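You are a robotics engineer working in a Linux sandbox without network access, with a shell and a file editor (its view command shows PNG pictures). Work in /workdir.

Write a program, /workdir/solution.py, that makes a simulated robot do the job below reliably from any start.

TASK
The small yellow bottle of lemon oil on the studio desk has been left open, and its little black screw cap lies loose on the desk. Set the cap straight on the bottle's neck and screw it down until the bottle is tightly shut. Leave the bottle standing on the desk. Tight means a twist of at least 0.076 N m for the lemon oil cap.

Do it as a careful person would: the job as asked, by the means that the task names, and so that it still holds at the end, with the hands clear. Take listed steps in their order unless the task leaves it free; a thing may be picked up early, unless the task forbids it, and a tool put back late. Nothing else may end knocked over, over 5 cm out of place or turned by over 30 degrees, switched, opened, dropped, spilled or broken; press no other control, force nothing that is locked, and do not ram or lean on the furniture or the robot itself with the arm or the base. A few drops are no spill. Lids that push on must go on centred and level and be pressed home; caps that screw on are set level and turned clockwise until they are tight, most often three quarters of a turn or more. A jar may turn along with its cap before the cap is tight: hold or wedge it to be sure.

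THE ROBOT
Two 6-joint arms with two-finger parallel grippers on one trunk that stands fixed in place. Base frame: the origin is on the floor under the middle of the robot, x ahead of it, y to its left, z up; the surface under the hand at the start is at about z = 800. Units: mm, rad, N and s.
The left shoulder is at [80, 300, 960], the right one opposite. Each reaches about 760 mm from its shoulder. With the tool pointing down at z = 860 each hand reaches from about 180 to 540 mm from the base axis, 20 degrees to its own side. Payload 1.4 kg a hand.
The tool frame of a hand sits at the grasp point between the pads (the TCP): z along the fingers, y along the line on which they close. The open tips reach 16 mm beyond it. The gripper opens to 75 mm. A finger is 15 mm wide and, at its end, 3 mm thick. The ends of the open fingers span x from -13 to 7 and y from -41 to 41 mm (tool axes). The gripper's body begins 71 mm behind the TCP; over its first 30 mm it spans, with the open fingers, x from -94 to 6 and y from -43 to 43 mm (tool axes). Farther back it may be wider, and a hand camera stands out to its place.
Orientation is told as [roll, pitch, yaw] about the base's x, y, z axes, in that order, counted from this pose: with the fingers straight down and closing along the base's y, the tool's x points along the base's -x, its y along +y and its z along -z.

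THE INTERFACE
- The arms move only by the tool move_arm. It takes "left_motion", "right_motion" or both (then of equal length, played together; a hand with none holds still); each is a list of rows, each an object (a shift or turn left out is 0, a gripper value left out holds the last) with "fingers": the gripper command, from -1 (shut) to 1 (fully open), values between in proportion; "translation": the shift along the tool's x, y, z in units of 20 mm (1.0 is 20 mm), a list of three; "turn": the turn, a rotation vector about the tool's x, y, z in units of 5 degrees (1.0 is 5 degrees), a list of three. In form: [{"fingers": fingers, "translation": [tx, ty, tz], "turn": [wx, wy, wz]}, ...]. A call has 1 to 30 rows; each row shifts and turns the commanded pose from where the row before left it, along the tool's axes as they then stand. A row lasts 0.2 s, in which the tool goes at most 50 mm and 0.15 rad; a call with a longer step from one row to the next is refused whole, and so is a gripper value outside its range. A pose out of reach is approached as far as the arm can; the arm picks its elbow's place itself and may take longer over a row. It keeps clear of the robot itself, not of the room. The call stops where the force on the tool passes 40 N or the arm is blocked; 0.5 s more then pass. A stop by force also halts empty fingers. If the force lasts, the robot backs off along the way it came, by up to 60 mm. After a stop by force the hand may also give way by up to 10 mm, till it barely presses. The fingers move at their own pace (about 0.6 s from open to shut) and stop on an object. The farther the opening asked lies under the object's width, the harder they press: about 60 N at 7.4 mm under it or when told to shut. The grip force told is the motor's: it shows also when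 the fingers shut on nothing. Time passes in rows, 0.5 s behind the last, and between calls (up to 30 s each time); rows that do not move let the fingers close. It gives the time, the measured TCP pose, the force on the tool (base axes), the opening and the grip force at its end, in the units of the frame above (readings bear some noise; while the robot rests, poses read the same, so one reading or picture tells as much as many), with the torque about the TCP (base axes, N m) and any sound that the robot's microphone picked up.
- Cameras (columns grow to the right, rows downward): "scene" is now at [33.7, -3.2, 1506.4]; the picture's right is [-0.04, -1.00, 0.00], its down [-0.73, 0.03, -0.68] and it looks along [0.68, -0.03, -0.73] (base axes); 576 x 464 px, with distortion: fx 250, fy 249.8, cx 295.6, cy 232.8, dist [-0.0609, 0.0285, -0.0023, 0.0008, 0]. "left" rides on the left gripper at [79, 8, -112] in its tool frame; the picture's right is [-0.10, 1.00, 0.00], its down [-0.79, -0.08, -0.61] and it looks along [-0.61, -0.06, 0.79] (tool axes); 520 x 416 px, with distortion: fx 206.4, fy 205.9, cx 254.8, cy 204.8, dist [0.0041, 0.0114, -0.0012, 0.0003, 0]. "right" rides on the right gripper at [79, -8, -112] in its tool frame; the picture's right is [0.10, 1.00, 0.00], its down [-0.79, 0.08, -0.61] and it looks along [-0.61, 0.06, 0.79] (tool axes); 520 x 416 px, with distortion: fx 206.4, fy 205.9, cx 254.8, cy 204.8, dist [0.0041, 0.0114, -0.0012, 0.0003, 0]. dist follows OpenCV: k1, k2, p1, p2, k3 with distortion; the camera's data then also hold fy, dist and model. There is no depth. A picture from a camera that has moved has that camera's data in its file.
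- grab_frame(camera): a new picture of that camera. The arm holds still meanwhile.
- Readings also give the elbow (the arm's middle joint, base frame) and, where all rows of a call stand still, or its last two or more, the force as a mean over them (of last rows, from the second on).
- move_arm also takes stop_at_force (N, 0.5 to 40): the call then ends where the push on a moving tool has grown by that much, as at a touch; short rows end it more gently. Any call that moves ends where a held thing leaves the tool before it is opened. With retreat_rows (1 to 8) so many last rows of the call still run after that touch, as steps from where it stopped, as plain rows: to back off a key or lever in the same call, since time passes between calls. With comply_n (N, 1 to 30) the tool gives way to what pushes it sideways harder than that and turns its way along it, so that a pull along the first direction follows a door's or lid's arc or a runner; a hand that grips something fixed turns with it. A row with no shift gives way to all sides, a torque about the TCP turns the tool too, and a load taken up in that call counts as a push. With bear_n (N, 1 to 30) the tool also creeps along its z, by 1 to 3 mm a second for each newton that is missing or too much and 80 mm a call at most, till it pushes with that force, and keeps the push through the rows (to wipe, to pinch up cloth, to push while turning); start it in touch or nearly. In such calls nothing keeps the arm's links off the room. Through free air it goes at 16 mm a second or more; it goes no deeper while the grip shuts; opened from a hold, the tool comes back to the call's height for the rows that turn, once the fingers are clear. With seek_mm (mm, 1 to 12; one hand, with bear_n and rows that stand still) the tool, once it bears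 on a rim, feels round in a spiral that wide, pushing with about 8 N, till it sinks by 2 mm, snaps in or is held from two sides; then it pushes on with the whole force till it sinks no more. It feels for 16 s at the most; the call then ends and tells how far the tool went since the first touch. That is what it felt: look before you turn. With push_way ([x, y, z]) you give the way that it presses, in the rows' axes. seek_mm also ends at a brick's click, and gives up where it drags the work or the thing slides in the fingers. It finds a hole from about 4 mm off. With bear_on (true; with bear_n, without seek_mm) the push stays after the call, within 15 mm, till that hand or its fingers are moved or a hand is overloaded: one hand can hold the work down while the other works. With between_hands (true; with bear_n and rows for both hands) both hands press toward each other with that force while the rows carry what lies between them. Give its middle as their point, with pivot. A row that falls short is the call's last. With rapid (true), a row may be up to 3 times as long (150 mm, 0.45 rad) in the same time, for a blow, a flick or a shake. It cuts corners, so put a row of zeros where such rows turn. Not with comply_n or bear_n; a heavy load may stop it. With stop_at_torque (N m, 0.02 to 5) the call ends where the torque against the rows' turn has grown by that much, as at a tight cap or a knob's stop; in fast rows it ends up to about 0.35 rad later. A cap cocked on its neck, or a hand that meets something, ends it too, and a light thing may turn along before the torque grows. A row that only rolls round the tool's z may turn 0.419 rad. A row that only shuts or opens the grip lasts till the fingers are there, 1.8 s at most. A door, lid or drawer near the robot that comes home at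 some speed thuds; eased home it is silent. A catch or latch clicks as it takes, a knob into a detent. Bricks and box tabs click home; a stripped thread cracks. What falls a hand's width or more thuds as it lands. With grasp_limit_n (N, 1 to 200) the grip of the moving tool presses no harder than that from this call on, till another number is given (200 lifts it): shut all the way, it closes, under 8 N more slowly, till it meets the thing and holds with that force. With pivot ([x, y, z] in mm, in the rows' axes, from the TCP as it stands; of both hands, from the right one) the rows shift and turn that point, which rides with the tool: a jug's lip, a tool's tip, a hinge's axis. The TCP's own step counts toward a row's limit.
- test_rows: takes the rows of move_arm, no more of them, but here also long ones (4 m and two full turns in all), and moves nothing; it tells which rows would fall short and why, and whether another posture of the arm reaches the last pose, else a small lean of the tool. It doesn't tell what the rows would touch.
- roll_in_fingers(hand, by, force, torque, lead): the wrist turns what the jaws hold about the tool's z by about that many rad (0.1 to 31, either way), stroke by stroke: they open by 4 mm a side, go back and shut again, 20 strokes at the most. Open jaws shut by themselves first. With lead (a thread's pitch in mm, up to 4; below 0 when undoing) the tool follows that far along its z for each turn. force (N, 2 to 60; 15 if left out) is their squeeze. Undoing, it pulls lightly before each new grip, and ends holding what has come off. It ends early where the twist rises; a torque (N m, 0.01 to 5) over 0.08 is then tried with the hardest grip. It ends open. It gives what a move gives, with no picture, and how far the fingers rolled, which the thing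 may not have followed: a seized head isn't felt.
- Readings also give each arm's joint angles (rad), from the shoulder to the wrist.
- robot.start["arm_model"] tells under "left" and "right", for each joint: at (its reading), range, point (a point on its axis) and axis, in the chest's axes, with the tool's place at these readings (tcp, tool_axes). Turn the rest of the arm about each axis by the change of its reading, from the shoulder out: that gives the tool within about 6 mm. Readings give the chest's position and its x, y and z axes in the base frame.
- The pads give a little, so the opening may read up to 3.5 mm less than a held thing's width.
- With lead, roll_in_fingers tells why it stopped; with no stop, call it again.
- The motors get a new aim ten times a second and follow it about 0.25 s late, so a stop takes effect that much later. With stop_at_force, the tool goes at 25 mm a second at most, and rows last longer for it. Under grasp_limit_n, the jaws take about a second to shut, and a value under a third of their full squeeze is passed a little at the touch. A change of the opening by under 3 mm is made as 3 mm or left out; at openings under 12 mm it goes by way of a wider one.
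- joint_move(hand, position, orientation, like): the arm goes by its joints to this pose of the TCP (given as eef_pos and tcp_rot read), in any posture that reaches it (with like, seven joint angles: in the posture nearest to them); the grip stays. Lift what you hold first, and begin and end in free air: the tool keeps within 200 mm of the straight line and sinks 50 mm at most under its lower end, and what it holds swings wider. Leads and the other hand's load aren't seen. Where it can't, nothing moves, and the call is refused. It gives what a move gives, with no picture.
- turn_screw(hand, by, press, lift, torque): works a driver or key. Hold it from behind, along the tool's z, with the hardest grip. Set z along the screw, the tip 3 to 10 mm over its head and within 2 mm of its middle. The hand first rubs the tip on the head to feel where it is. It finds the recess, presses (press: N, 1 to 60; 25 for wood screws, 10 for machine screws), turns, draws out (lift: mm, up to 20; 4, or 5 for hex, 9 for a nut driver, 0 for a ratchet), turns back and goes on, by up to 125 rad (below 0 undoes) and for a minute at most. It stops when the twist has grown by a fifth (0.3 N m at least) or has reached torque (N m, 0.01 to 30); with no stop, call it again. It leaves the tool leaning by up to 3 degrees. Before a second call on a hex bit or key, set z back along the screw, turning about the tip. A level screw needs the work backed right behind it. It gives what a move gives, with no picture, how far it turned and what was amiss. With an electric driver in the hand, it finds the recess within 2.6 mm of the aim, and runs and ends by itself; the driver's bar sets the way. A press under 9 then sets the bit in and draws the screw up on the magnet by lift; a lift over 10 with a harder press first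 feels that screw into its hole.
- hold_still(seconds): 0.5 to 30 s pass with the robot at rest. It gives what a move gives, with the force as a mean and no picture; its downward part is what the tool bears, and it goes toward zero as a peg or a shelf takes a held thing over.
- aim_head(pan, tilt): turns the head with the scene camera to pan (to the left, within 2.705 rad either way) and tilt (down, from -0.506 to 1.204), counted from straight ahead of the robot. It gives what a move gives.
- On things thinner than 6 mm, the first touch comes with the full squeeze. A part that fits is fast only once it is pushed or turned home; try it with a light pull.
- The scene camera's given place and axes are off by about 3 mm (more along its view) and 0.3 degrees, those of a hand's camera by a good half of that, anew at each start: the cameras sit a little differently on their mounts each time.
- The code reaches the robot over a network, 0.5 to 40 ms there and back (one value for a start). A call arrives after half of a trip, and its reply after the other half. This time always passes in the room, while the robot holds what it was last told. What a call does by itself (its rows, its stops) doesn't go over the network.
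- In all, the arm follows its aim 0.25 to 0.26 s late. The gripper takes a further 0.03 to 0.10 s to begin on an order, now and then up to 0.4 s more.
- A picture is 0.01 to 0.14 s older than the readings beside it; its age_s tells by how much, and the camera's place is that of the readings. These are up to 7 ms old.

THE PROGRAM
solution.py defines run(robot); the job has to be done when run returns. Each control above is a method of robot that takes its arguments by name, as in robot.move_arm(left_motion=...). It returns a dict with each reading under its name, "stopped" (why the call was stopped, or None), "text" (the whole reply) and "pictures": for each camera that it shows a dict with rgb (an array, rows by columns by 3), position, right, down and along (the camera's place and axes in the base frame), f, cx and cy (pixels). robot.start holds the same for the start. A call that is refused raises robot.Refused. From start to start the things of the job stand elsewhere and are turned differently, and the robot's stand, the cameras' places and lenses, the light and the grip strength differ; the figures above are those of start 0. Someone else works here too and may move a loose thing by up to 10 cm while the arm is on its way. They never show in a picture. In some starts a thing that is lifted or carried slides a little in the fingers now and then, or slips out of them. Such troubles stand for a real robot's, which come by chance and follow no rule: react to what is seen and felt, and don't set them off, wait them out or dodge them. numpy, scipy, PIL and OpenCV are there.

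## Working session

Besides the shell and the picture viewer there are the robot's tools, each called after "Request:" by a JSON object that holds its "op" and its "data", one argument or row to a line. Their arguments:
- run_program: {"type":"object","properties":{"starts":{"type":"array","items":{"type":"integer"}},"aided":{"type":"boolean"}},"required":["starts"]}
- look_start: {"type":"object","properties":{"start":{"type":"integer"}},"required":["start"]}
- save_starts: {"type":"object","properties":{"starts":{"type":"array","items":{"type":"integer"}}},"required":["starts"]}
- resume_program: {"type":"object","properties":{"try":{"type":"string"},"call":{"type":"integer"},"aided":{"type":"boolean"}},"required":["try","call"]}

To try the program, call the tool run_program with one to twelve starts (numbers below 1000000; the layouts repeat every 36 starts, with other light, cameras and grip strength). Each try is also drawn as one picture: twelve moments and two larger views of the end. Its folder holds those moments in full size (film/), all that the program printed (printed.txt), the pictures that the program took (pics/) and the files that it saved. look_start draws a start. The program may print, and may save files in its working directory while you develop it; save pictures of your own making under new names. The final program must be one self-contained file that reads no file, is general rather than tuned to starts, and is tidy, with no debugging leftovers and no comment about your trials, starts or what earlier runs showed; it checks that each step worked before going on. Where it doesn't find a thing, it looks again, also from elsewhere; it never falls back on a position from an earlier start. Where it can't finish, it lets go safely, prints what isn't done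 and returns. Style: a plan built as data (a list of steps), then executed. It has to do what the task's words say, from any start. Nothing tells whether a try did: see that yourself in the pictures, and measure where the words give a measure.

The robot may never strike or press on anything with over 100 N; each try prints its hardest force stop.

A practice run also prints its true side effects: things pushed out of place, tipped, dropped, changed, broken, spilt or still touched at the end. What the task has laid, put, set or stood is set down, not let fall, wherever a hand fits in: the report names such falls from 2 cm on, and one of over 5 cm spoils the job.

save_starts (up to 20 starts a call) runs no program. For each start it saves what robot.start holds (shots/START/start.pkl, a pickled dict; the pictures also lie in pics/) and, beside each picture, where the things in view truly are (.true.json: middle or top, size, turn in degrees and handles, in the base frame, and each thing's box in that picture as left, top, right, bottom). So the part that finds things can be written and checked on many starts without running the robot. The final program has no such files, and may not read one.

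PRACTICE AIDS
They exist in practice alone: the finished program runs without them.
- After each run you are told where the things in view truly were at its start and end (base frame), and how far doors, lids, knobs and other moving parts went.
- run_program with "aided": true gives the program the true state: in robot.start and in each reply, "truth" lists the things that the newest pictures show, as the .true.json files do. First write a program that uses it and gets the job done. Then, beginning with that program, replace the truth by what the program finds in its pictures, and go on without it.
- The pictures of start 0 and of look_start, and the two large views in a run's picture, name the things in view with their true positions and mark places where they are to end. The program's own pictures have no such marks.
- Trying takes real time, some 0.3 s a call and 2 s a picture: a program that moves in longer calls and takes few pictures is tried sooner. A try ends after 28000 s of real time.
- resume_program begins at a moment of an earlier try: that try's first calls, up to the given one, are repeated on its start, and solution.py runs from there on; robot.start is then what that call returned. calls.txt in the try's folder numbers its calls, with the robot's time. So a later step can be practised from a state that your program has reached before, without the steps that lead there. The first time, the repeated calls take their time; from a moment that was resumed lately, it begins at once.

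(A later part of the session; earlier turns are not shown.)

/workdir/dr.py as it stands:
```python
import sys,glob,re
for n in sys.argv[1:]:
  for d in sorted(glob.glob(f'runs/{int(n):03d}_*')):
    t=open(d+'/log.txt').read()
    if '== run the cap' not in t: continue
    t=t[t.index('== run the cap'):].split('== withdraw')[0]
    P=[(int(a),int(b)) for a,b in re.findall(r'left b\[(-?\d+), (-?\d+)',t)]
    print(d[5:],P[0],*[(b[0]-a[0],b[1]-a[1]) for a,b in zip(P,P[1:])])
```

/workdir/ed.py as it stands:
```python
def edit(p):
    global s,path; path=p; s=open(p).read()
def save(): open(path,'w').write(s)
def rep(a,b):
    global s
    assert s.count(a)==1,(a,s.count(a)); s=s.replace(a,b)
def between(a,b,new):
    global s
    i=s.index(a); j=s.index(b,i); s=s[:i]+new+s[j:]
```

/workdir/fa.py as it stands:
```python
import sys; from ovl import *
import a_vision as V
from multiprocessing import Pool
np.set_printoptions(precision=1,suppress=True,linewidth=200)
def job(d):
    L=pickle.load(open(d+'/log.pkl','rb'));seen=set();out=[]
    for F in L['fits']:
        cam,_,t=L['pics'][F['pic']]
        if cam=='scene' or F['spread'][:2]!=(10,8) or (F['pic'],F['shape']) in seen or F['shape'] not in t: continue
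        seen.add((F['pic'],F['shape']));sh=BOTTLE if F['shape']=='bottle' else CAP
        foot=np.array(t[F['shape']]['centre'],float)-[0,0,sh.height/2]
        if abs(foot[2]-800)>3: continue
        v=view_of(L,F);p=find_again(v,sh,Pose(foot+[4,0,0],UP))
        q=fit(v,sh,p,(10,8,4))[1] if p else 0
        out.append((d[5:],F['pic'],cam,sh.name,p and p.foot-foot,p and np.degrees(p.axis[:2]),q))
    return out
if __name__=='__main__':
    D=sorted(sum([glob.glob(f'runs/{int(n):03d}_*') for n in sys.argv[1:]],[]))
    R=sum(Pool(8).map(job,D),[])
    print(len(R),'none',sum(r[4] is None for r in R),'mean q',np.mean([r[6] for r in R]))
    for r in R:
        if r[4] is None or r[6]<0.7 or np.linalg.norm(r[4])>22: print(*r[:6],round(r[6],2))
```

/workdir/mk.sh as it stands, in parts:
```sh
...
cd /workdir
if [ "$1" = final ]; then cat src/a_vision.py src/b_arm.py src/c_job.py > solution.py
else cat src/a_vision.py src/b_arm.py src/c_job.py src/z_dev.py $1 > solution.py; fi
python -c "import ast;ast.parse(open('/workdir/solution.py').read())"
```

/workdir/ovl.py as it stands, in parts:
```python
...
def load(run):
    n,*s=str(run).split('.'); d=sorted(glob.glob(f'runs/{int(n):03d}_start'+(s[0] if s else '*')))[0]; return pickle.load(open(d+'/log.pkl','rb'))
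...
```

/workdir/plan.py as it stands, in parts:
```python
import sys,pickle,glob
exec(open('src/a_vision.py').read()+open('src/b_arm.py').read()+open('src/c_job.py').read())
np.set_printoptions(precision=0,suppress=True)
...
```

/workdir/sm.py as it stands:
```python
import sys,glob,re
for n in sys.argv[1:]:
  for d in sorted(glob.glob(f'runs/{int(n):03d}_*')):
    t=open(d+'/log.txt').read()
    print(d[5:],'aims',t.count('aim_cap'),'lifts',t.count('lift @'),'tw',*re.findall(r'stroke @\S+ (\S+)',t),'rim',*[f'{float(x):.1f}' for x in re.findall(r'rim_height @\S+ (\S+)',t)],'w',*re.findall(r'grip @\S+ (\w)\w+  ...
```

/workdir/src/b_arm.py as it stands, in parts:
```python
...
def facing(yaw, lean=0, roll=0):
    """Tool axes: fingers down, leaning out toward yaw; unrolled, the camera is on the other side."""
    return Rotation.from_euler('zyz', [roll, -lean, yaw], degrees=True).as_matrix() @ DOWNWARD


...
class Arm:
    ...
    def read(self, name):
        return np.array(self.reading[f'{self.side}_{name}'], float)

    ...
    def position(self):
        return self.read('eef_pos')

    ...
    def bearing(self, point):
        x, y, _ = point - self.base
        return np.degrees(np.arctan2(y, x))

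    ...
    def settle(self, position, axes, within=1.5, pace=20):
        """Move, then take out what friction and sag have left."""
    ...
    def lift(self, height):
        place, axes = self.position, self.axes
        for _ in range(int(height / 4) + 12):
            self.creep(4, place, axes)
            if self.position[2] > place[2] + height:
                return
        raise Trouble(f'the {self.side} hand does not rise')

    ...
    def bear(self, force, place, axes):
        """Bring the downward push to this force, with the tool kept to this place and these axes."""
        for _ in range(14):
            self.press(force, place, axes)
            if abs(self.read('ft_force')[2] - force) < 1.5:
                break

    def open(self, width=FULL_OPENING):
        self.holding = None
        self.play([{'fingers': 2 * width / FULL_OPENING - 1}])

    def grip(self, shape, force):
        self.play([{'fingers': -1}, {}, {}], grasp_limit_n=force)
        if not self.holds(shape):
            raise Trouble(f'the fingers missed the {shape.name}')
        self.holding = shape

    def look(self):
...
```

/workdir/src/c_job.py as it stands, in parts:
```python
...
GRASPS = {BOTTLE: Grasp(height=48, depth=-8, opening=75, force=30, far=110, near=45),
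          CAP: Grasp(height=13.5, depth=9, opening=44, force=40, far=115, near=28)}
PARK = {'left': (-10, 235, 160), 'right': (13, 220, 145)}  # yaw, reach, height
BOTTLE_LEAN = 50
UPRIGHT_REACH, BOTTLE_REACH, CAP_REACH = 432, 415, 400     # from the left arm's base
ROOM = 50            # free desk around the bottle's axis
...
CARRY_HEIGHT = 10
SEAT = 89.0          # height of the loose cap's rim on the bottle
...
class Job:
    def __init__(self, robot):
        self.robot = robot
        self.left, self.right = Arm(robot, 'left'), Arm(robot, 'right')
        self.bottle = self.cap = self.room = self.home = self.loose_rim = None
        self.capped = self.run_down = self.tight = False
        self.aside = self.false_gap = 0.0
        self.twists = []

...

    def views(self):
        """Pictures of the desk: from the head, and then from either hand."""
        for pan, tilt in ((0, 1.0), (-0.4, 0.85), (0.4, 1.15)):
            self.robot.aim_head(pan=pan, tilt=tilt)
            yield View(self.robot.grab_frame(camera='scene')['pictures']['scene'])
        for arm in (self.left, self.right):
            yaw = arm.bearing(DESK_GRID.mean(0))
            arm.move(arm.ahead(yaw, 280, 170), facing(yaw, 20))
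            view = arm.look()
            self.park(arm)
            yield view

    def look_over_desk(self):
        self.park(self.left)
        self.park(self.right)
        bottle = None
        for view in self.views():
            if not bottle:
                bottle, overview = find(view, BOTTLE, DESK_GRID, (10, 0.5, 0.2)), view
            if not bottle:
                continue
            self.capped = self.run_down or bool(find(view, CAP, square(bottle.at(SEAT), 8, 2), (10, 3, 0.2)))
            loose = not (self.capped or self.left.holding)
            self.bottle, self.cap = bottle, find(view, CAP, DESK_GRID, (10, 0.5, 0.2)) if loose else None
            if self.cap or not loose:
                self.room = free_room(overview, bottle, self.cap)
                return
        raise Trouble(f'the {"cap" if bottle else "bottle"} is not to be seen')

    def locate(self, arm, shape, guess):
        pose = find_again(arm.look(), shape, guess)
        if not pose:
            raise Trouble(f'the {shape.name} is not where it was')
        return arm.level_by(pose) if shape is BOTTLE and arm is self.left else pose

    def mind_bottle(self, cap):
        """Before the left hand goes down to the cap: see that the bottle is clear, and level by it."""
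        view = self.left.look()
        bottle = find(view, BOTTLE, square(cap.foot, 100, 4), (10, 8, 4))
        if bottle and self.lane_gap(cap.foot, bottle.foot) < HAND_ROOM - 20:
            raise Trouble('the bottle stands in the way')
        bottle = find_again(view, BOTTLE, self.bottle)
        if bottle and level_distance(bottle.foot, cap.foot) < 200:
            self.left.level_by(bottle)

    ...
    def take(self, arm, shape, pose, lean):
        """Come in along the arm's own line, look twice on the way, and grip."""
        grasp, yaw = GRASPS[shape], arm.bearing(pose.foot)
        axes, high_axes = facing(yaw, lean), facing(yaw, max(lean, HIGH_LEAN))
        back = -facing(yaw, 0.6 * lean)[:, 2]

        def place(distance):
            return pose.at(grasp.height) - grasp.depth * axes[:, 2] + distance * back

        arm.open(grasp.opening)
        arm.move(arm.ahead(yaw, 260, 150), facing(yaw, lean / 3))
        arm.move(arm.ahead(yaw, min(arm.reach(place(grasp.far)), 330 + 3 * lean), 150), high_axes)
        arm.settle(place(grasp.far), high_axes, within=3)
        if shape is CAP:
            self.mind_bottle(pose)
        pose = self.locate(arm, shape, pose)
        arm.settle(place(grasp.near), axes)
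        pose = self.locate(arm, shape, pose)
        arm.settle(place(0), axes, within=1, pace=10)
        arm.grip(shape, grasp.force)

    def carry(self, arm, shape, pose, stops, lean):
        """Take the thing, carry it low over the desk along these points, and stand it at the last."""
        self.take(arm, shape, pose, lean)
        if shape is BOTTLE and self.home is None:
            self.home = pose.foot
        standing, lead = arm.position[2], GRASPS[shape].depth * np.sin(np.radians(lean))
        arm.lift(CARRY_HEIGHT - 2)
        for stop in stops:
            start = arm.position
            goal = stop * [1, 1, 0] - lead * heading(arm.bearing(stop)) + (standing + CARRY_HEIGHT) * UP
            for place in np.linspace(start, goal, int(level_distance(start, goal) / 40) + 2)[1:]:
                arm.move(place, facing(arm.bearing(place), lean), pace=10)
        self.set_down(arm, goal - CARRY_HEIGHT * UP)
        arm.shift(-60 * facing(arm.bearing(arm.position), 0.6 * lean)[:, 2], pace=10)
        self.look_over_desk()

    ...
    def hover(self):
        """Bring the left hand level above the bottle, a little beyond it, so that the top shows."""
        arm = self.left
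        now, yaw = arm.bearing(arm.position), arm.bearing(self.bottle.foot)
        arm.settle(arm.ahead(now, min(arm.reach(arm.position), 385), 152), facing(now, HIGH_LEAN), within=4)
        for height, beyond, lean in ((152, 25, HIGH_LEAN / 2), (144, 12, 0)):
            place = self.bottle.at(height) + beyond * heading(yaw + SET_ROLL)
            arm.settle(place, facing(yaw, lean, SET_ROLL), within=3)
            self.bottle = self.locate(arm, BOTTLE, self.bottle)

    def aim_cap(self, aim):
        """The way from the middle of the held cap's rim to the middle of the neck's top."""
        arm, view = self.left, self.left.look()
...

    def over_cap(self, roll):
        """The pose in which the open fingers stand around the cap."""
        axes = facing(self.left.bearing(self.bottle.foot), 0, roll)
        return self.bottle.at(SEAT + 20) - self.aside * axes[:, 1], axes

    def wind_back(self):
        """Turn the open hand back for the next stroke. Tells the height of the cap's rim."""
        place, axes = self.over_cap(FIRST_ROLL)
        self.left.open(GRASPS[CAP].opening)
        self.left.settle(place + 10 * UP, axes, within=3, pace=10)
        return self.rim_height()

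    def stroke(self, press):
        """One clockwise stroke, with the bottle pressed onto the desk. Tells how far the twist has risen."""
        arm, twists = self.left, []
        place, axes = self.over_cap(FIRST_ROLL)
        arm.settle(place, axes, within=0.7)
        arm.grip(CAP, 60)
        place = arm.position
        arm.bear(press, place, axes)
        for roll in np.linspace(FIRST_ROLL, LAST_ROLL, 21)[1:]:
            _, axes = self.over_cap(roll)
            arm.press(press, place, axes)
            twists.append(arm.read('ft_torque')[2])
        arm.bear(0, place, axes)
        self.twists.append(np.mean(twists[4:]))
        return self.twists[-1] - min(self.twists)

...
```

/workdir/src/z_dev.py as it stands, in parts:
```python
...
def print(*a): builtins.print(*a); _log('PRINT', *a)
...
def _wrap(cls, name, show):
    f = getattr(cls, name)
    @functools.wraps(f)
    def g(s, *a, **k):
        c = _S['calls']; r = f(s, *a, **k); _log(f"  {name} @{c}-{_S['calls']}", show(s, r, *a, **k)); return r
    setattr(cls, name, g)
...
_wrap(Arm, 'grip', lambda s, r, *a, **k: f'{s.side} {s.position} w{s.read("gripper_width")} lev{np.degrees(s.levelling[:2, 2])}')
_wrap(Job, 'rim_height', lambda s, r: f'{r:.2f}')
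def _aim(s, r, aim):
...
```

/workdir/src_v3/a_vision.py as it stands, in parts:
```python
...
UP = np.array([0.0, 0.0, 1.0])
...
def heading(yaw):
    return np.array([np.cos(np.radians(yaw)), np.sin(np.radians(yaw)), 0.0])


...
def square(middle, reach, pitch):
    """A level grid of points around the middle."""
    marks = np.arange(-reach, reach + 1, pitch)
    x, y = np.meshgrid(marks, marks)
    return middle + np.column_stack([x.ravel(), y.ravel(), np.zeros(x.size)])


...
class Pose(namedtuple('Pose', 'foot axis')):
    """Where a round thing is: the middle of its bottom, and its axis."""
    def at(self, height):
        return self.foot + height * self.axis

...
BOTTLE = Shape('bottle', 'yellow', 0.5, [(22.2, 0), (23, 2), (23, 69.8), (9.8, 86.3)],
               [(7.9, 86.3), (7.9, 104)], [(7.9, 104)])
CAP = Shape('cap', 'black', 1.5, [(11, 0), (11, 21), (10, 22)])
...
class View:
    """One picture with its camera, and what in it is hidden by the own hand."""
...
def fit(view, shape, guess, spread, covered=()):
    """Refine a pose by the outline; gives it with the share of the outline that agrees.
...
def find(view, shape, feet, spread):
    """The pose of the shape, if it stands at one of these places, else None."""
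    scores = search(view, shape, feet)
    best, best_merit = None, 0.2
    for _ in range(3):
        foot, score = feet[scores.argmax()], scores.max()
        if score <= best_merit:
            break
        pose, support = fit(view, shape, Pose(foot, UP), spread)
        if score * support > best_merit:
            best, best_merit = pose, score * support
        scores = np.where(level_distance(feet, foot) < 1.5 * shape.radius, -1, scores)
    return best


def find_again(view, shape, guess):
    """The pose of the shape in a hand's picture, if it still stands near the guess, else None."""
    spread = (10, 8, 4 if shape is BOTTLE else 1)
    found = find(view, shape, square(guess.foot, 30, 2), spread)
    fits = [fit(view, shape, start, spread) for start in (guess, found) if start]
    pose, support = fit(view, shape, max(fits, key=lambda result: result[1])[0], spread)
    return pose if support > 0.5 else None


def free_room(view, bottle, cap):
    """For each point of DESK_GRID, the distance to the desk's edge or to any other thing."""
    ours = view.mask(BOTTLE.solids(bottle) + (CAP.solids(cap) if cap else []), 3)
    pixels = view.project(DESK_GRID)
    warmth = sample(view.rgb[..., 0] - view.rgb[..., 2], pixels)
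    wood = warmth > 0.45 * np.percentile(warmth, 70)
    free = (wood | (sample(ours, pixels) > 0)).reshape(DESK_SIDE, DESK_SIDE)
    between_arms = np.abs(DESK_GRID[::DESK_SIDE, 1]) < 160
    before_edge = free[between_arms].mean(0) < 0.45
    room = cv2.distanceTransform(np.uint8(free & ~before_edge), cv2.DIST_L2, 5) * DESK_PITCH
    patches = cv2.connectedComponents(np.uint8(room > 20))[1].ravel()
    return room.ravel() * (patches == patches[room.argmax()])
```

```bash
cd /workdir && python - <<'E'
import ed
ed.edit('src/a_vision.py')
ed.rep('''        pose, support = fit(view, shape, Pose(foot, UP), spread)
        if score''','''        pose, _ = fit(view, shape, Pose(foot, UP), spread)
        pose, support = fit(view, shape, pose, spread)
        if score''')
ed.between('    found = find(view, shape, square(guess.foot, 30','def free_room','''    feet = np.vstack([square(guess.foot + rise * UP, 42, 3) for rise in range(-24, 25, 8)])
    fits = [fit(view, shape, start, spread) for start in (guess, find(view, shape, feet, spread)) if start]
    pose, support = fit(view, shape, max(fits, key=lambda result: result[1])[0], spread)
    return pose if support > 0.45 else None


''')
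ed.save()
E
sed -i 's/Pool(8)/Pool(2)/; s/r\[6\]<0.7 or np.linalg.norm(r\[4\])>22/r[6]<0.6 or np.linalg.norm(r[4])>30/' fa.py; time python fa.py 31 32 33
```

```text
414 none 2 mean q 0.8790124131139461
031_start1 1 left bottle None None 0
031_start1 45 right bottle [ 2.7 -1.1 -2.5] [3.2 1.1] 0.59
031_start10 1 left bottle [  7.6 -20.5  21.7] [-0.8  5.1] 0.89
031_start48 1 left bottle None None 0
032_start14 47 right bottle [ 4.6 -2.5 -4.7] [-1.6  0.6] 0.6
032_start17 52 right bottle [ 8.8 -1.7 -8.5] [2.3 3. ] 0.55
032_start22 1 right bottle [ 0.  22.9 23. ] [-4.2 -7.8] 0.8
032_start22 3 right bottle [-0.8 23.7 22.8] [-3.4 -7.4] 0.84
032_start26 36 right bottle [-0.7 12.6  6.8] [-0.4 -1.2] 0.57
032_start37 1 left bottle [  8.  -22.3   3.6] [2.1 0.9] 0.54
032_start37 57 right bottle [ 0.  -4.7 -2.2] [ 1.8 -0.5] 0.57
033_start22 1 right bottle [-0.2 23.9 23.1] [-4.3 -8.2] 0.81
033_start22 3 right bottle [-0.5 24.4 23. ] [-3.7 -7.9] 0.84
033_start22 46 right bottle [-8.1 28.9 23.3] [-1.  -7.8] 0.67
033_start22 49 right bottle [-8.4 28.6 23.6] [-0.6 -7.3] 0.65
033_start22 52 right bottle [-7.8 28.9 23.6] [-1.5 -8.6] 0.68
033_start22 55 right bottle [-8.2 29.2 23.8] [-1.2 -8.1] 0.67
033_start22 58 right bottle [-7.8 29.4 23.8] [-1.5 -9. ] 0.7
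033_start22 61 right bottle [-8.4 29.3 23.4] [-1.1 -7.7] 0.67
033_start22 64 right bottle [-7.9 29.1 23.5] [-1.5 -8.7] 0.71
033_start22 66 right bottle [-7.7 28.7 23.5] [-1.2 -8.5] 0.71
033_start58 1 right bottle [-1.4 23.  21.6] [-5.1 -8.5] 0.78
033_start58 3 right bottle [-1.5 23.  21.5] [-4.7 -8.2] 0.81
033_start58 10 right bottle [-7.1 26.8 22. ] [-1.7 -7.1] 0.89
033_start58 12 right bottle [-8.1 28.2 22.3] [-2.  -7.7] 0.91
033_start58 14 right bottle [-8.4 28.2 22. ] [-1.7 -7.2] 0.9
033_start58 16 right bottle [-8.3 28.8 22.1] [-1.7 -7.4] 0.9
033_start58 18 right bottle [-8.  28.1 21.9] [-1.8 -7.5] 0.87
033_start58 20 right bottle [-7.8 28.3 22. ] [-2.  -7.6] 0.89
033_start58 22 right bottle [-8.4 28.3 21.9] [-1.6 -7. ] 0.88
033_start58 24 right bottle [-8.1 28.6 22.1] [-1.6 -7.1] 0.9
033_start60 38 right bottle [6.3 4.9 4.1] [-1.1  0.1] 0.59
real	2m39.017s
user	3m55.928s
sys	0m9.917s
```

```bash
cd /workdir && cat > dist.py <<'E'
import glob,re,numpy as np
n=0;starts=set()
for d in sorted(glob.glob('runs/*/log.txt')):
    last={};held=False;n+=1;starts.add(d.split('start')[1].split('/')[0])
    for l in open(d):
        if 'grip @' in l or 'lower @' in l or 'set the cap' in l or 'stroke' in l: last={}
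        if 'hand above' in l: break
        if 'not in the fingers' in l: print(d,l.strip()[:120])
        if l.startswith(' pic'):
            for k,x,y,z in re.findall(r' ([bc])\[(-?\d+), (-?\d+), (-?\d+)\]',l):
                p=np.array([x,y,z],int)
                if k in last and np.linalg.norm(p-last[k])>4: print(d,l.strip()[:24],k,last[k],p,round(np.linalg.norm(p-last[k])))
                last[k]=p
print(n,sorted(map(int,starts)))
E
python dist.py; grep -l "not in the fingers" runs/*/printed.txt
```

```text
runs/018_start13/log.txt PRINT Could not stand the bottle within upright reach: the bottle is not in the fingers.
runs/019_start13/log.txt pic12 @128 left b[311, - c [334   3 935] [309 -10 923] 31
runs/019_start13/log.txt pic17 @208 left b[311, - c [310 -10 928] [309 -10 924] 4
runs/019_start13/log.txt pic19 @235 left b[311, - c [309  -9 927] [308 -10 922] 5
runs/019_start13/log.txt pic21 @264 left b[311, - c [309 -11 928] [308  -9 923] 5
runs/019_start13/log.txt pic24 @321 left b[311, - c [310 -11 929] [309  -9 924] 5
runs/023_start13/log.txt pic1 @4 right b[413, -10 b [ 408 -107  870] [ 413 -104  853] 18
runs/023_start13/log.txt pic2 @6 right b[418, -10 b [ 413 -104  853] [ 418 -101  852] 6
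runs/023_start13/log.txt pic3 @8 right b[422, -99 b [ 418 -101  852] [422 -99 852] 4
runs/024_start13/log.txt pic11 @108 left b[321, 0 c [345  14 936] [337   8 934] 10
runs/024_start13/log.txt pic68 @281 left b[320, 1 c [337   8 934] [320   1 900] 39
runs/025_start0/log.txt pic11 @119 left b[414, 1 c [429 195 939] [422 190 936] 9
runs/025_start0/log.txt pic29 @174 left b[415, 1 c [422 190 936] [415 177 900] 39
runs/025_start21/log.txt pic14 @147 left b[452, 2 c [464 252 946] [457 244 940] 12
runs/025_start21/log.txt pic18 @165 left b[452, 2 c [457 254 948] [456 244 936] 16
runs/025_start21/log.txt pic22 @182 left b[452, 2 c [456 252 945] [455 243 936] 13
runs/025_start27/log.txt pic11 @121 left b[419, 1 c [431 193 939] [427 190 930] 10
runs/025_start27/log.txt pic34 @191 left b[420, 1 c [427 190 930] [420 180 900] 32
runs/025_start5/log.txt pic11 @122 left b[354, 2 c [373  54 938] [362  40 934] 18
runs/025_start5/log.txt pic43 @219 left b[354, 2 c [362  40 934] [354  27 900] 37
runs/032_start24/log.txt PRINT Could not move the bottle out of the way: the bottle is not in the fingers.
66 [0, 1, 2, 3, 4, 5, 6, 7, 8, 9, 10, 11, 12, 13, 14, 15, 16, 17, 18, 19, 20, 21, 22, 23, 24, 25, 26, 27, 28, 29, 30, 31, 32, 33, 34, 35, 36, 37, 41, 47, 48, 58, 60]
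runs/018_start13/printed.txt
runs/032_start24/printed.txt
```

```bash
cd /workdir && ls runs/033_start58 shots | tr '\n' ' '; ls shots/0 shots/0/pics; python - <<'E'
import glob,re,json,numpy as np
for d in sorted(glob.glob('runs/0[23]*/log.txt')):
    s=int(d.split('start')[1].split('/')[0])%36
    f=glob.glob(f'shots/{s}/**/*scene*.true.json',recursive=True)
    if not f: continue
    T=json.load(open(f[0])); T=T if isinstance(T,list) else T.get('things') or list(T.values())[0]
    T={x['name'][10]:np.array(x['centre']) for x in T if 'lemon' in x['name']}
    l=next((l for l in open(d) if l.startswith(' pic0')),'')
    for k,x,y,z in re.findall(r' ([bc])\[(-?\d+), (-?\d+), (-?\d+)\]',l):
        if np.linalg.norm(np.array([x,y,z],int)-T[k])>3: print(d,k,T[k],x,y,z)
E
```

```text
runs/033_start58: calls.txt film film.png log.pkl log.txt pics printed.txt solution.py  shots: 0 1 10 11 12 13 14 15 16 17 18 19 2 20 21 22 23 24 25 26 27 28 29 3 30 31 32 33 34 35 4 5 6 7 8 9 shots/0:
pics
start.pkl

shots/0/pics:
000_left.json
000_left.png
000_left.true.json
000_right.json
000_right.png
000_right.true.json
000_scene.json
000_scene.png
000_scene.true.json
runs/020_start13/log.txt b [ 408. -105.  852.] 314 -7 852
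runs/021_start13/log.txt b [ 408. -105.  852.] 408 -107 870
runs/022_start13/log.txt b [ 408. -105.  852.] 311 -9 852
runs/022_start13/log.txt c [430.  40. 811.] 309 -10 915
runs/023_start13/log.txt b [ 408. -105.  852.] 408 -107 870Traceback (most recent call last):
  File "<stdin>", line 10, in <module>
KeyError: 'c'
```

```bash
cd /workdir && python - <<'E'
import ed
ed.edit('src/c_job.py')
ed.rep('''    def views(self):
''','''    def head_view(self):
        return View(self.robot.grab_frame(camera='scene')['pictures']['scene'])

    def views(self):
''')
ed.rep('''            yield View(self.robot.grab_frame(camera='scene')['pictures']['scene'])''','''            yield self.head_view()''')
ed.s=ed.s.replace('(10, 0.5, 0.2)','ON_DESK')
ed.rep("BOTTLE_LEAN = 50\n","ON_DESK = (10, 0.5, 0.2)  # how far a standing thing may be from a guess: sideways, in height, in tilt\nBOTTLE_LEAN = 50\n")
ed.rep("if shape is BOTTLE and arm is self.left else pose","if shape is BOTTLE else pose")
ed.rep('''        view = self.left.look()
        bottle = find(view, BOTTLE, square(cap.foot, 100, 4), (10, 8, 4))
''','''        view = self.left.look()
        cap = find_again(view, CAP, cap) or cap
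        bottle = find(view, BOTTLE, square(cap.foot, 100, 4), (10, 8, 4))
''')
ed.rep('''        """Come in along the arm's own line, look twice on the way, and grip."""''',
'''        """Come in along the arm's own line, look twice on the way, and grip.

        Tells where the thing stands as the head sees it, and as the hand does.
        """''')
ed.rep('''        pose = self.locate(arm, shape, pose)
        arm.settle(place(grasp.near), axes)
        pose = self.locate(arm, shape, pose)
        arm.settle(place(0), axes, within=1, pace=10)
        arm.grip(shape, grasp.force)
''','''        by_head = find(self.head_view(), shape, square(pose.foot, 48, 4), ON_DESK) or pose
        pose = self.locate(arm, shape, by_head)
        arm.settle(place(grasp.near), axes)
        pose = self.locate(arm, shape, pose)
        arm.settle(place(0), axes, within=1, pace=10)
        arm.grip(shape, grasp.force)
        return by_head.foot, pose.foot
''')
ed.between("        self.take(arm, shape, pose, lean)\n        if shape is BOTTLE","            for place in np.linspace",'''        by_head, by_hand = self.take(arm, shape, pose, lean)
        if shape is BOTTLE and self.home is None:
            self.home = by_head
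        standing, lead = arm.position[2], GRASPS[shape].depth * np.sin(np.radians(lean))
        arm.lift(CARRY_HEIGHT - 2)
        for stop in np.add(stops, by_hand - by_head):
            start = arm.position
            goal = stop * [1, 1, 0] - lead * heading(arm.bearing(stop)) + (standing + CARRY_HEIGHT) * UP
''')
ed.rep('''    def over_cap(self, roll):
        """The pose in which the open fingers stand around the cap."""
        axes = facing(self.left.bearing(self.bottle.foot), 0, roll)
        return self.bottle.at(SEAT + 20) - self.aside * axes[:, 1], axes
''','''    def over_cap(self, roll):
        """The pose in which the open fingers stand around the cap."""
        axes = facing(self.left.bearing(self.bottle.foot), 0, roll)
        return self.bottle.at(SEAT + 20) - self.aside * axes[:, 1], axes

    def ease_off(self, axes):
        """End the push. As the soft arm springs back it drags the bottle, so stand that in its spot again."""
        arm = self.left
        arm.bear(0, arm.position, axes)
        arm.settle(self.work_spot * [1, 1, 0] + arm.position[2] * UP, axes, within=3, pace=5)
''')
ed.rep("        arm.bear(0, place, axes)\n        self.twists","        self.ease_off(axes)\n        self.twists")
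ed.rep('''            self.bottle = self.locate(arm, BOTTLE, self.bottle)

    def aim_cap''','''            self.bottle = self.locate(arm, BOTTLE, self.bottle)
        self.work_spot = self.bottle.foot

    def aim_cap''')
ed.rep("self.room = self.home = self.loose_rim = None","self.room = self.home = self.work_spot = self.loose_rim = None")
ed.save()
ed.edit('src/z_dev.py')
ed.rep("_wrap(Job, 'rim_height'","_wrap(Job, 'take', lambda s, r, *a: f'{r}')\n_wrap(Job, 'ease_off', lambda s, r, *a: f'{s.left.position} spot {s.work_spot} F{s.left.read(\"ft_force\")}')\n_wrap(Job, 'rim_height'")
ed.save()
E
./mk.sh
```

```text
(no output)
```

Request:
{"op": "run_program", "data": {
  "starts": [31,22,24],
  "aided": true
}}

```text
start 31: the program ran to its end; ended at 482 s after 587 calls; force stops 0; side effects: none; picture: runs/034_start31/film.png
truly, at the start (base frame, mm): lemon oil bottle middle [439.0, -66.0, 852.0], turned 125.0 degrees; headphones middle [521.0, 245.0, 842.0], turned -70.0 degrees; headphone lead middle [495.0, 423.0, 808.0]; microphone boom middle [515.0, -455.0, 1027.0], turned to -0.0 degrees (shut -5.0, open 45.0); down arrow key middle [367.0, -172.0, 678.0], slid to -0.0 (shut 0.0, open 2.0); left control key middle [367.0, 136.0, 678.0], slid to -0.0 (shut 0.0, open 2.0); left alt key middle [367.0, 107.0, 678.0], slid to -0.0 (shut 0.0, open 2.0); right control key middle [367.0, -96.0, 678.0], slid to -0.0 (shut 0.0, open 2.0); function key middle [367.0, 82.0, 678.0], slid to -0.0 (shut 0.0, open 2.0); gate pedal middle [700.0, -295.0, 820.0], turned -95.0 degrees; right alt key middle [367.0, -66.0, 678.0], slid to -0.0 (shut 0.0, open 2.0); lemon oil cap middle [530.0, -10.0, 811.0], turned -90.0 degrees; monitor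 controller source dial middle [735.0, 370.0, 867.0], turned to 0.0 degrees (shut 0.0, open 150.0); chorus pedal middle [730.0, -215.0, 820.0], turned -86.0 degrees; computer keyboard middle [409.0, -30.0, 667.0], turned -90.0 degrees; space bar middle [367.0, 10.0, 678.0], slid to -0.0 (shut 0.0, open 2.0)
truly, at the end (base frame, mm): lemon oil bottle middle [447.0, -60.0, 852.0], turned 19.0 degrees; headphones middle [521.0, 245.0, 842.0], turned -70.0 degrees; lemon oil cap middle [447.0, -60.0, 897.0], turned -44.0 degrees; right arrow key middle [367.0, -191.0, 678.0], slid to -0.0 (shut 0.0, open 2.0); down arrow key middle [367.0, -172.0, 678.0], slid to -0.0 (shut 0.0, open 2.0); left arrow key middle [367.0, -152.0, 678.0], slid to -0.0 (shut 0.0, open 2.0); up arrow key middle [387.0, -172.0, 678.0], slid to -0.0 (shut 0.0, open 2.0); headphone lead middle [495.0, 423.0, 808.0]; left control key middle [367.0, 136.0, 678.0], slid to -0.0 (shut 0.0, open 2.0); right control key middle [367.0, -96.0, 678.0], slid to -0.0 (shut 0.0, open 2.0); right shift key middle [391.0, -106.0, 678.0], slid to -0.0 (shut 0.0, open 2.0); left shift key middle [391.0, 135.0, 678.0], slid to -0.0 (shut 0.0, open 2.0); microphone boom middle [515.0, -455.0, 1027.0], turned to -0.0 degrees (shut -5.0, open 45.0); left alt key middle [367.0, 107.0, 678.0], slid to -0.0 (shut 0.0, open 2.0); right alt key middle [367.0, -66.0, 678.0], slid to -0.0 (shut 0.0, open 2.0); function key middle [367.0, 82.0, 678.0], slid to -0.0 (shut 0.0, open 2.0)
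truly, parts that move: microphone boom turns from -5 (shut) to 45 (open) degrees: -0 at the start, -0 to -0 on the way, -0 at the end; down arrow key slides from 0 (shut) to 2 (open) mm: -0 at the start, -0 to -0 on the way, -0 at the end; left control key slides from 0 (shut) to 2 (open) mm: -0 at the start, -0 to -0 on the way, -0 at the end; left alt key slides from 0 (shut) to 2 (open) mm: -0 at the start, -0 to -0 on the way, -0 at the end; right control key slides from 0 (shut) to 2 (open) mm: -0 at the start, -0 to -0 on the way, -0 at the end; function key slides from 0 (shut) to 2 (open) mm: -0 at the start, -0 to -0 on the way, -0 at the end; right alt key slides from 0 (shut) to 2 (open) mm: -0 at the start, -0 to -0 on the way, -0 at the end; monitor controller source dial turns from 0 (shut) to 150 (open) degrees: 0 at the start, 0 to 0 on the way, 0 at the end
The bottle is tightly shut and stands on the desk.

start 22: the program ran to its end; ended at 419 s after 498 calls; force stops 0; side effects: none; picture: runs/034_start22/film.png
truly, at the start (base frame, mm): lemon oil bottle middle [497.0, -28.0, 852.0], turned 12.0 degrees; headphones middle [421.0, 295.0, 842.0], turned -70.0 degrees; headphone lead middle [395.0, 473.0, 808.0]; chorus pedal footswitch middle [596.0, -167.0, 847.0], slid to -0.0 (shut 0.0, open 4.0); gate pedal middle [600.0, -245.0, 820.0], turned -95.0 degrees; microphone boom middle [415.0, -405.0, 1027.0], turned to -0.0 degrees (shut -5.0, open 45.0); left control key middle [267.0, 186.0, 678.0], slid to -0.0 (shut 0.0, open 2.0); gate pedal depth knob middle [633.0, -263.0, 848.0], turned to 108.0 degrees (shut 0.0, open 270.0); gate pedal level knob middle [635.0, -233.0, 848.0], turned to 108.0 degrees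 (shut 0.0, open 270.0); chorus pedal middle [630.0, -165.0, 820.0], turned -86.0 degrees; left alt key middle [267.0, 157.0, 678.0], slid to -0.0 (shut 0.0, open 2.0); preamp power switch middle [632.0, -340.0, 911.0], turned to 38.0 degrees (shut 0.0, open 38.0); pick box lid middle [620.0, -85.0, 849.0], turned -78.0 degrees; pick box middle [620.0, -85.0, 823.0], turned -78.0 degrees; lemon oil cap middle [430.0, 40.0, 811.0], turned -90.0 degrees; chorus pedal depth knob middle [665.0, -178.0, 848.0], turned to 108.0 degrees (shut 0.0, open 270.0)
truly, at the end (base frame, mm): lemon oil bottle middle [498.0, -21.0, 852.0], turned -76.0 degrees; headphones middle [421.0, 295.0, 842.0], turned -70.0 degrees; microphone boom middle [415.0, -405.0, 1027.0], turned to -0.0 degrees (shut -5.0, open 45.0); headphone lead middle [395.0, 473.0, 808.0]; left control key middle [267.0, 186.0, 678.0], slid to -0.0 (shut 0.0, open 2.0); left alt key middle [267.0, 157.0, 678.0], slid to -0.0 (shut 0.0, open 2.0); lemon oil cap middle [498.0, -21.0, 897.0], turned -39.0 degrees; right control key middle [267.0, -46.0, 678.0], slid to -0.0 (shut 0.0, open 2.0); chorus pedal footswitch middle [596.0, -167.0, 847.0], slid to -0.0 (shut 0.0, open 4.0); gate pedal middle [600.0, -245.0, 820.0], turned -95.0 degrees; space bar middle [267.0, 60.0, 678.0], slid to -0.0 (shut 0.0, open 2.0); monitor controller mono switch middle [632.0, 305.0, 868.0], turned to -0.0 degrees (shut 0.0, open 38.0); right alt key middle [267.0, -16.0, 678.0], slid to -0.0 (shut 0.0, open 2.0); monitor controller mute switch middle [632.0, 350.0, 868.0], turned to -0.0 degrees (shut 0.0, open 38.0); computer keyboard middle [309.0, 20.0, 667.0], turned -90.0 degrees; chorus pedal middle [630.0, -165.0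, 820.0], turned -86.0 degrees
truly, parts that move: chorus pedal footswitch slides from 0 (shut) to 4 (open) mm: -0 at the start, -0 to -0 on the way, -0 at the end; microphone boom turns from -5 (shut) to 45 (open) degrees: -0 at the start, -0 to -0 on the way, -0 at the end; left control key slides from 0 (shut) to 2 (open) mm: -0 at the start, -0 to -0 on the way, -0 at the end; gate pedal depth knob turns from 0 (shut) to 270 (open) degrees: 108 at the start, 108 to 108 on the way, 108 at the end; gate pedal level knob turns from 0 (shut) to 270 (open) degrees: 108 at the start, 108 to 108 on the way, 108 at the end; left alt key slides from 0 (shut) to 2 (open) mm: -0 at the start, -0 to -0 on the way, -0 at the end; preamp power switch turns from 0 (shut) to 38 (open) degrees: 38 at the start, 38 to 38 on the way, 38 at the end; chorus pedal depth knob turns from 0 (shut) to 270 (open) degrees: 108 at the start, 108 to 108 on the way, 108 at the end
The bottle is tightly shut and stands on the desk.

start 24: the program ran to its end; ended at 464 s after 540 calls; force stops 0; side effects: none; picture: runs/034_start24/film.png
truly, at the start (base frame, mm): lemon oil bottle middle [562.0, 17.0, 852.0], turned 98.0 degrees; headphones middle [471.0, 345.0, 842.0], turned -70.0 degrees; left control key middle [317.0, 236.0, 678.0], slid to -0.0 (shut 0.0, open 2.0); microphone boom middle [465.0, -355.0, 1027.0], turned to -0.0 degrees (shut -5.0, open 45.0); left alt key middle [317.0, 207.0, 678.0], slid to -0.0 (shut 0.0, open 2.0); function key middle [317.0, 182.0, 678.0], slid to -0.0 (shut 0.0, open 2.0); headphone lead middle [445.0, 523.0, 808.0]; space bar middle [317.0, 110.0, 678.0], slid to -0.0 (shut 0.0, open 2.0); lemon oil cap middle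 [480.0, 90.0, 811.0], turned -90.0 degrees; right arrow key middle [317.0, -91.0, 678.0], slid to -0.0 (shut 0.0, open 2.0); down arrow key middle [317.0, -72.0, 678.0], slid to -0.0 (shut 0.0, open 2.0); left arrow key middle [317.0, -52.0, 678.0], slid to -0.0 (shut 0.0, open 2.0); computer keyboard middle [359.0, 70.0, 667.0], turned -90.0 degrees; right alt key middle [317.0, 34.0, 678.0], slid to -0.0 (shut 0.0, open 2.0); right control key middle [317.0, 4.0, 678.0], slid to -0.0 (shut 0.0, open 2.0); gate pedal middle [650.0, -195.0, 820.0], turned -95.0 degrees
truly, at the end (base frame, mm): lemon oil bottle middle [564.0, 18.0, 852.0], turned -21.0 degrees; headphones middle [471.0, 345.0, 842.0], turned -70.0 degrees; microphone boom middle [465.0, -355.0, 1027.0], turned to -0.0 degrees (shut -5.0, open 45.0); left control key middle [317.0, 236.0, 678.0], slid to -0.0 (shut 0.0, open 2.0); left alt key middle [317.0, 207.0, 678.0], slid to -0.0 (shut 0.0, open 2.0); function key middle [317.0, 182.0, 678.0], slid to -0.0 (shut 0.0, open 2.0); right arrow key middle [317.0, -91.0, 678.0], slid to -0.0 (shut 0.0, open 2.0); space bar middle [317.0, 110.0, 678.0], slid to -0.0 (shut 0.0, open 2.0); down arrow key middle [317.0, -72.0, 678.0], slid to -0.0 (shut 0.0, open 2.0); left arrow key middle [317.0, -52.0, 678.0], slid to -0.0 (shut 0.0, open 2.0); headphone lead middle [445.0, 523.0, 808.0]; computer keyboard middle [359.0, 70.0, 667.0], turned -90.0 degrees; right alt key middle [317.0, 34.0, 678.0], slid to -0.0 (shut 0.0, open 2.0); lemon oil cap middle [564.0, 18.0, 897.0], turned -71.0 degrees; right control key middle [317.0, 4.0, 678.0], slid to -0.0 (shut 0.0, open 2.0); microphone arm middle [345.0, -629.0, 965.0], turned to -20.0 degrees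 (shut -20.0, open 80.0)
truly, parts that move: left control key slides from 0 (shut) to 2 (open) mm: -0 at the start, -0 to -0 on the way, -0 at the end; microphone boom turns from -5 (shut) to 45 (open) degrees: -0 at the start, -0 to -0 on the way, -0 at the end; left alt key slides from 0 (shut) to 2 (open) mm: -0 at the start, -0 to -0 on the way, -0 at the end; function key slides from 0 (shut) to 2 (open) mm: -0 at the start, -0 to -0 on the way, -0 at the end; space bar slides from 0 (shut) to 2 (open) mm: -0 at the start, -0 to -0 on the way, -0 at the end; right arrow key slides from 0 (shut) to 2 (open) mm: -0 at the start, -0 to -0 on the way, -0 at the end; down arrow key slides from 0 (shut) to 2 (open) mm: -0 at the start, -0 to -0 on the way, -0 at the end; left arrow key slides from 0 (shut) to 2 (open) mm: -0 at the start, -0 to -0 on the way, -0 at the end
Could not stand the bottle back in its place: the bottle is not in the fingers.
The bottle is tightly shut and stands on the desk.
```

```bash
cd /workdir && python sm.py 34; python dr.py 34; grep -h -E 'take @|ease_off|lower|grip.*right|PRINT|!|scene' runs/034_start{31,22,24}/log.txt | cut -c1-190
```

```text
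034_start22 aims 15 lifts 3 tw 0.000 0.000 0.000 0.083 0.169 rim 90.6 89.5 88.6 87.8 87.6 87.5 87.2 w r43.3 r42.5 ! 0
034_start24 aims 15 lifts 4 tw 0.000 0.003 0.000 0.111 0.203 rim 89.8 88.8 87.7 87.3 86.0 86.7 86.9 w r41.4 r40.9 r41.4 ! 1
034_start31 aims 47 lifts 3 tw 0.000 0.005 0.001 0.074 0.196 rim 90.0 89.3 88.2 87.4 87.0 86.7 86.7 w r42.5 r41.8 ! 0
034_start22 (347, -22) (1, 2) (2, 2) (3, 0) (-11, -3) (0, 0) (6, -4)
034_start24 (364, 24) (2, -5) (-4, 1) (1, -4) (-2, 8) (0, 0) (0, -6)
034_start31 (387, 32) (-9, -2) (-4, 3) (4, 3) (-2, -4) (0, 0) (4, 1)
 pic0 @10 scene b[439, -66, 852] t0 y125 c[530, -10, 811] t0 y-90
 pic2 @19 scene b[439, -66, 852] t0 y125 c[530, -10, 811] t0 y-90
  take @10-31 (array([526.8, -10. , 800. ]), array([533.1, -16. , 802.1]))
  lower @41-50 [423.3 103.6 822.3] F[-3.   2.   1.2]
 pic5 @57 scene b[439, -66, 852] t0 y125 c[426, 103, 811] t0 y-85
 pic6 @62 scene b[439, -66, 852] t0 y125 c[426, 103, 811] t0 y-85
  grip @76-77 right [448.5 -60.5 844.4] w42.5 lev[-0.1  1.3]
  take @57-77 (array([438.6, -65.1, 799.9]), array([443. , -64.1, 801.9]))
  lower @85-97 [391.8  45.4 846.2] F[-1.1 -2.5 -0.6]
 pic9 @104 scene b[386, 34, 852] t0 y140 c[426, 103, 811] t0 y-85
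 pic11 @113 scene b[386, 34, 852] t0 y140 c[426, 103, 811] t0 y-85
  take @104-124 (array([423.8, 102.6, 800. ]), array([428.8, 102.1, 801.1]))
  ease_off @310-318 [380.8  31.  907.9] spot [382.5  33.1 797.4] F[ 0.5 -0.7  0.4]
  ease_off @353-362 [379.8  32.7 906.4] spot [382.5  33.1 797.4] F[ 0.  -0.2  0.1]
  ease_off @406-418 [382.8  35.4 907.4] spot [382.5  33.1 797.4] F[-5.1  2.3  0.9]
  ease_off @465-478 [380.   32.8 908.4] spot [382.5  33.1 797.4] F[-6.9  3.9  0.2]
  ease_off @525-534 [381.   32.2 908.5] spot [382.5  33.1 797.4] F[-4.9  4.3 -0.2]
 pic70 @546 scene b[380, 33, 852] t0 y34 c[380, 33, 897] t0 y-29
 pic71 @551 scene b[380, 33, 852] t0 y34 c[380, 33, 897] t0 y-29
  grip @559-560 right [389.8  42.8 846.8] w41.8 lev[-2.5 -0.5]
  take @546-560 (array([377.6,  32. , 800. ]), array([385.7,  39.5, 804.4]))
  lower @569-580 [456.4 -51.4 845.3] F[-4.4 -2.2  0.7]
 pic74 @587 scene b[447, -60, 852] t0 y19 c[447, -60, 897] t0 y-44
PRINT The bottle is tightly shut and stands on the desk.
 pic0 @10 scene b[497, -28, 852] t0 y12 c[430, 40, 811] t0 y-90
 pic1 @16 scene b[497, -28, 852] t0 y12 c[430, 40, 811] t0 y-90
  grip @25-26 right [492.5 -19.5 860.5] w43.3 lev[7.8 9.6]
  take @10-26 (array([496.3, -23.8, 800. ]), array([487. , -23.2, 817.4]))
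  lower @38-48 [338.1   2.3 863.7] F[0.6 0.1 0.1]
 pic4 @55 scene b[347, -22, 852] t0 y30 c[430, 40, 811] t0 y-90
 pic6 @62 scene b[347, -22, 852] t0 y30 c[430, 40, 811] t0 y-90
  take @55-78 (array([428. ,  44.4, 800. ]), array([428.5,  35.1, 801.5]))
  lower @85-98 [392.2  59.6 824.9] F[-1.   1.  -0.1]
 pic9 @105 scene b[347, -22, 852] t0 y30 c[397, 65, 811] t0 y-91
 pic11 @114 scene b[347, -22, 852] t0 y30 c[397, 65, 811] t0 y-91
  take @105-131 (array([394.5,  69.2, 800. ]), array([393.5,  59.9, 799.9]))
  ease_off @225-232 [347.3 -26.3 907.6] spot [348.1 -27.  798.2] F[-2.3  2.1 -1.5]
  ease_off @271-278 [347.5 -25.3 907.5] spot [348.1 -27.  798.2] F[-5.2  7.1  0.1]
  ease_off @319-331 [349.3 -26.  910.9] spot [348.1 -27.  798.2] F[ 0.5  0.6 -1.2]
  ease_off @371-384 [350.  -25.2 907.5] spot [348.1 -27.  798.2] F[1.4 0.2 6.7]
  ease_off @430-440 [347.4 -29.4 907.4] spot [348.1 -27.  798.2] F[-5.   3.9  2.2]
 pic38 @451 scene b[348, -25, 852] t0 y-66 c[348, -25, 897] t0 y-29
 pic39 @456 scene b[348, -25, 852] t0 y-66 c[348, -25, 897] t0 y-29
  grip @470-471 right [343.   -6.4 862.9] w42.5 lev[-0.4  6.3]
  take @451-471 (array([345.8, -20.9, 800. ]), array([338.5, -10.8, 820.3]))
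  lower @482-491 [498.3  -8.2 862.8] F[-3.9 -2.3  0.3]
 pic42 @498 scene b[498, -21, 852] t0 y-76 c[498, -21, 897] t0 y-39
PRINT The bottle is tightly shut and stands on the desk.
 pic0 @10 scene b[562, 17, 852] t0 y98 c[480, 90, 811] t0 y-90
 pic1 @18 scene b[562, 17, 852] t0 y98 c[480, 90, 811] t0 y-90
  grip @35-36 right [573.8  31.  847.3] w41.4 lev[ 2.6 -0.7]
  take @10-36 (array([568.8,  19.1, 800. ]), array([568.4,  27.3, 804.8]))
  lower @49-59 [376.3  38.8 847.3] F[-1.3 -1.2  0.5]
 pic4 @66 scene b[365, 24, 852] t0 y114 c[480, 90, 811] t0 y-90
 pic6 @74 scene b[365, 24, 852] t0 y114 c[480, 90, 811] t0 y-90
  take @66-93 (array([485.5,  92.7, 800. ]), array([476.8,  88.1, 803.1]))
  lower @99-111 [416.9 117.6 824.5] F[-1.5  0.5  1.3]
 pic9 @118 scene b[365, 24, 852] t0 y114 c[423, 118, 811] t0 y-91
 pic11 @126 scene b[365, 24, 852] t0 y114 c[423, 118, 811] t0 y-91
  take @118-137 (array([428.4, 120.3, 800. ]), array([419. , 115.9, 803.5]))
  ease_off @222-233 [360.9  18.5 912.5] spot [360.1  19.8 802.5] F[-0.7  1.3  0.9]
  ease_off @267-280 [359.4  19.8 912.6] spot [360.1  19.8 802.5] F[ 1.5 -1.2  2.8]
  ease_off @325-339 [360.8  17.3 913.3] spot [360.1  19.8 802.5] F[ 4.7 -4.7  4.5]
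  ease_off @384-397 [358.2  21.8 911.5] spot [360.1  19.8 802.5] F[-2.8  0.7 -0.5]
  ease_off @439-451 [359.   17.6 912.1] spot [360.1  19.8 802.5] F[ 1.2 -2.   2. ]
 pic38 @462 scene b[361, 18, 852] t0 y14 c[361, 18, 897] t0 y-36
 pic39 @467 scene b[361, 18, 852] t0 y14 c[361, 18, 897] t0 y-36
  grip @477-478 right [375.6  34.2 848.1] w40.9 lev[-0.9 -3. ]
  take @462-478 (array([366.3,  19.3, 799.9]), array([371.8,  29.3, 806.6]))
   ! stopped in row 4 (right hand): the held thing left the tool; the commanded pose is now the measured one
PRINT Could not stand the bottle back in its place: the bottle is not in the fingers.
 pic42 @492 scene b[390, 18, 852] t0 y-8 c[390, 18, 897] t0 y-58
 pic43 @494 scene b[390, 18, 852] t0 y-8 c[390, 18, 897] t0 y-58
 pic44 @499 scene b[390, 18, 852] t0 y-8 c[390, 18, 897] t0 y-58
  grip @512-513 right [404.1  30.4 847.9] w41.4 lev[-0.4 -1.6]
  take @494-513 (array([396.7,  19.8, 799.9]), array([399.9,  26.6, 806.2]))
  lower @525-533 [581.5  32.7 850.4] F[4.4 3.  1.3]
 pic47 @540 scene b[564, 18, 852] t0 y-21 c[564, 18, 897] t0 y-71
PRINT The bottle is tightly shut and stands on the desk.
```

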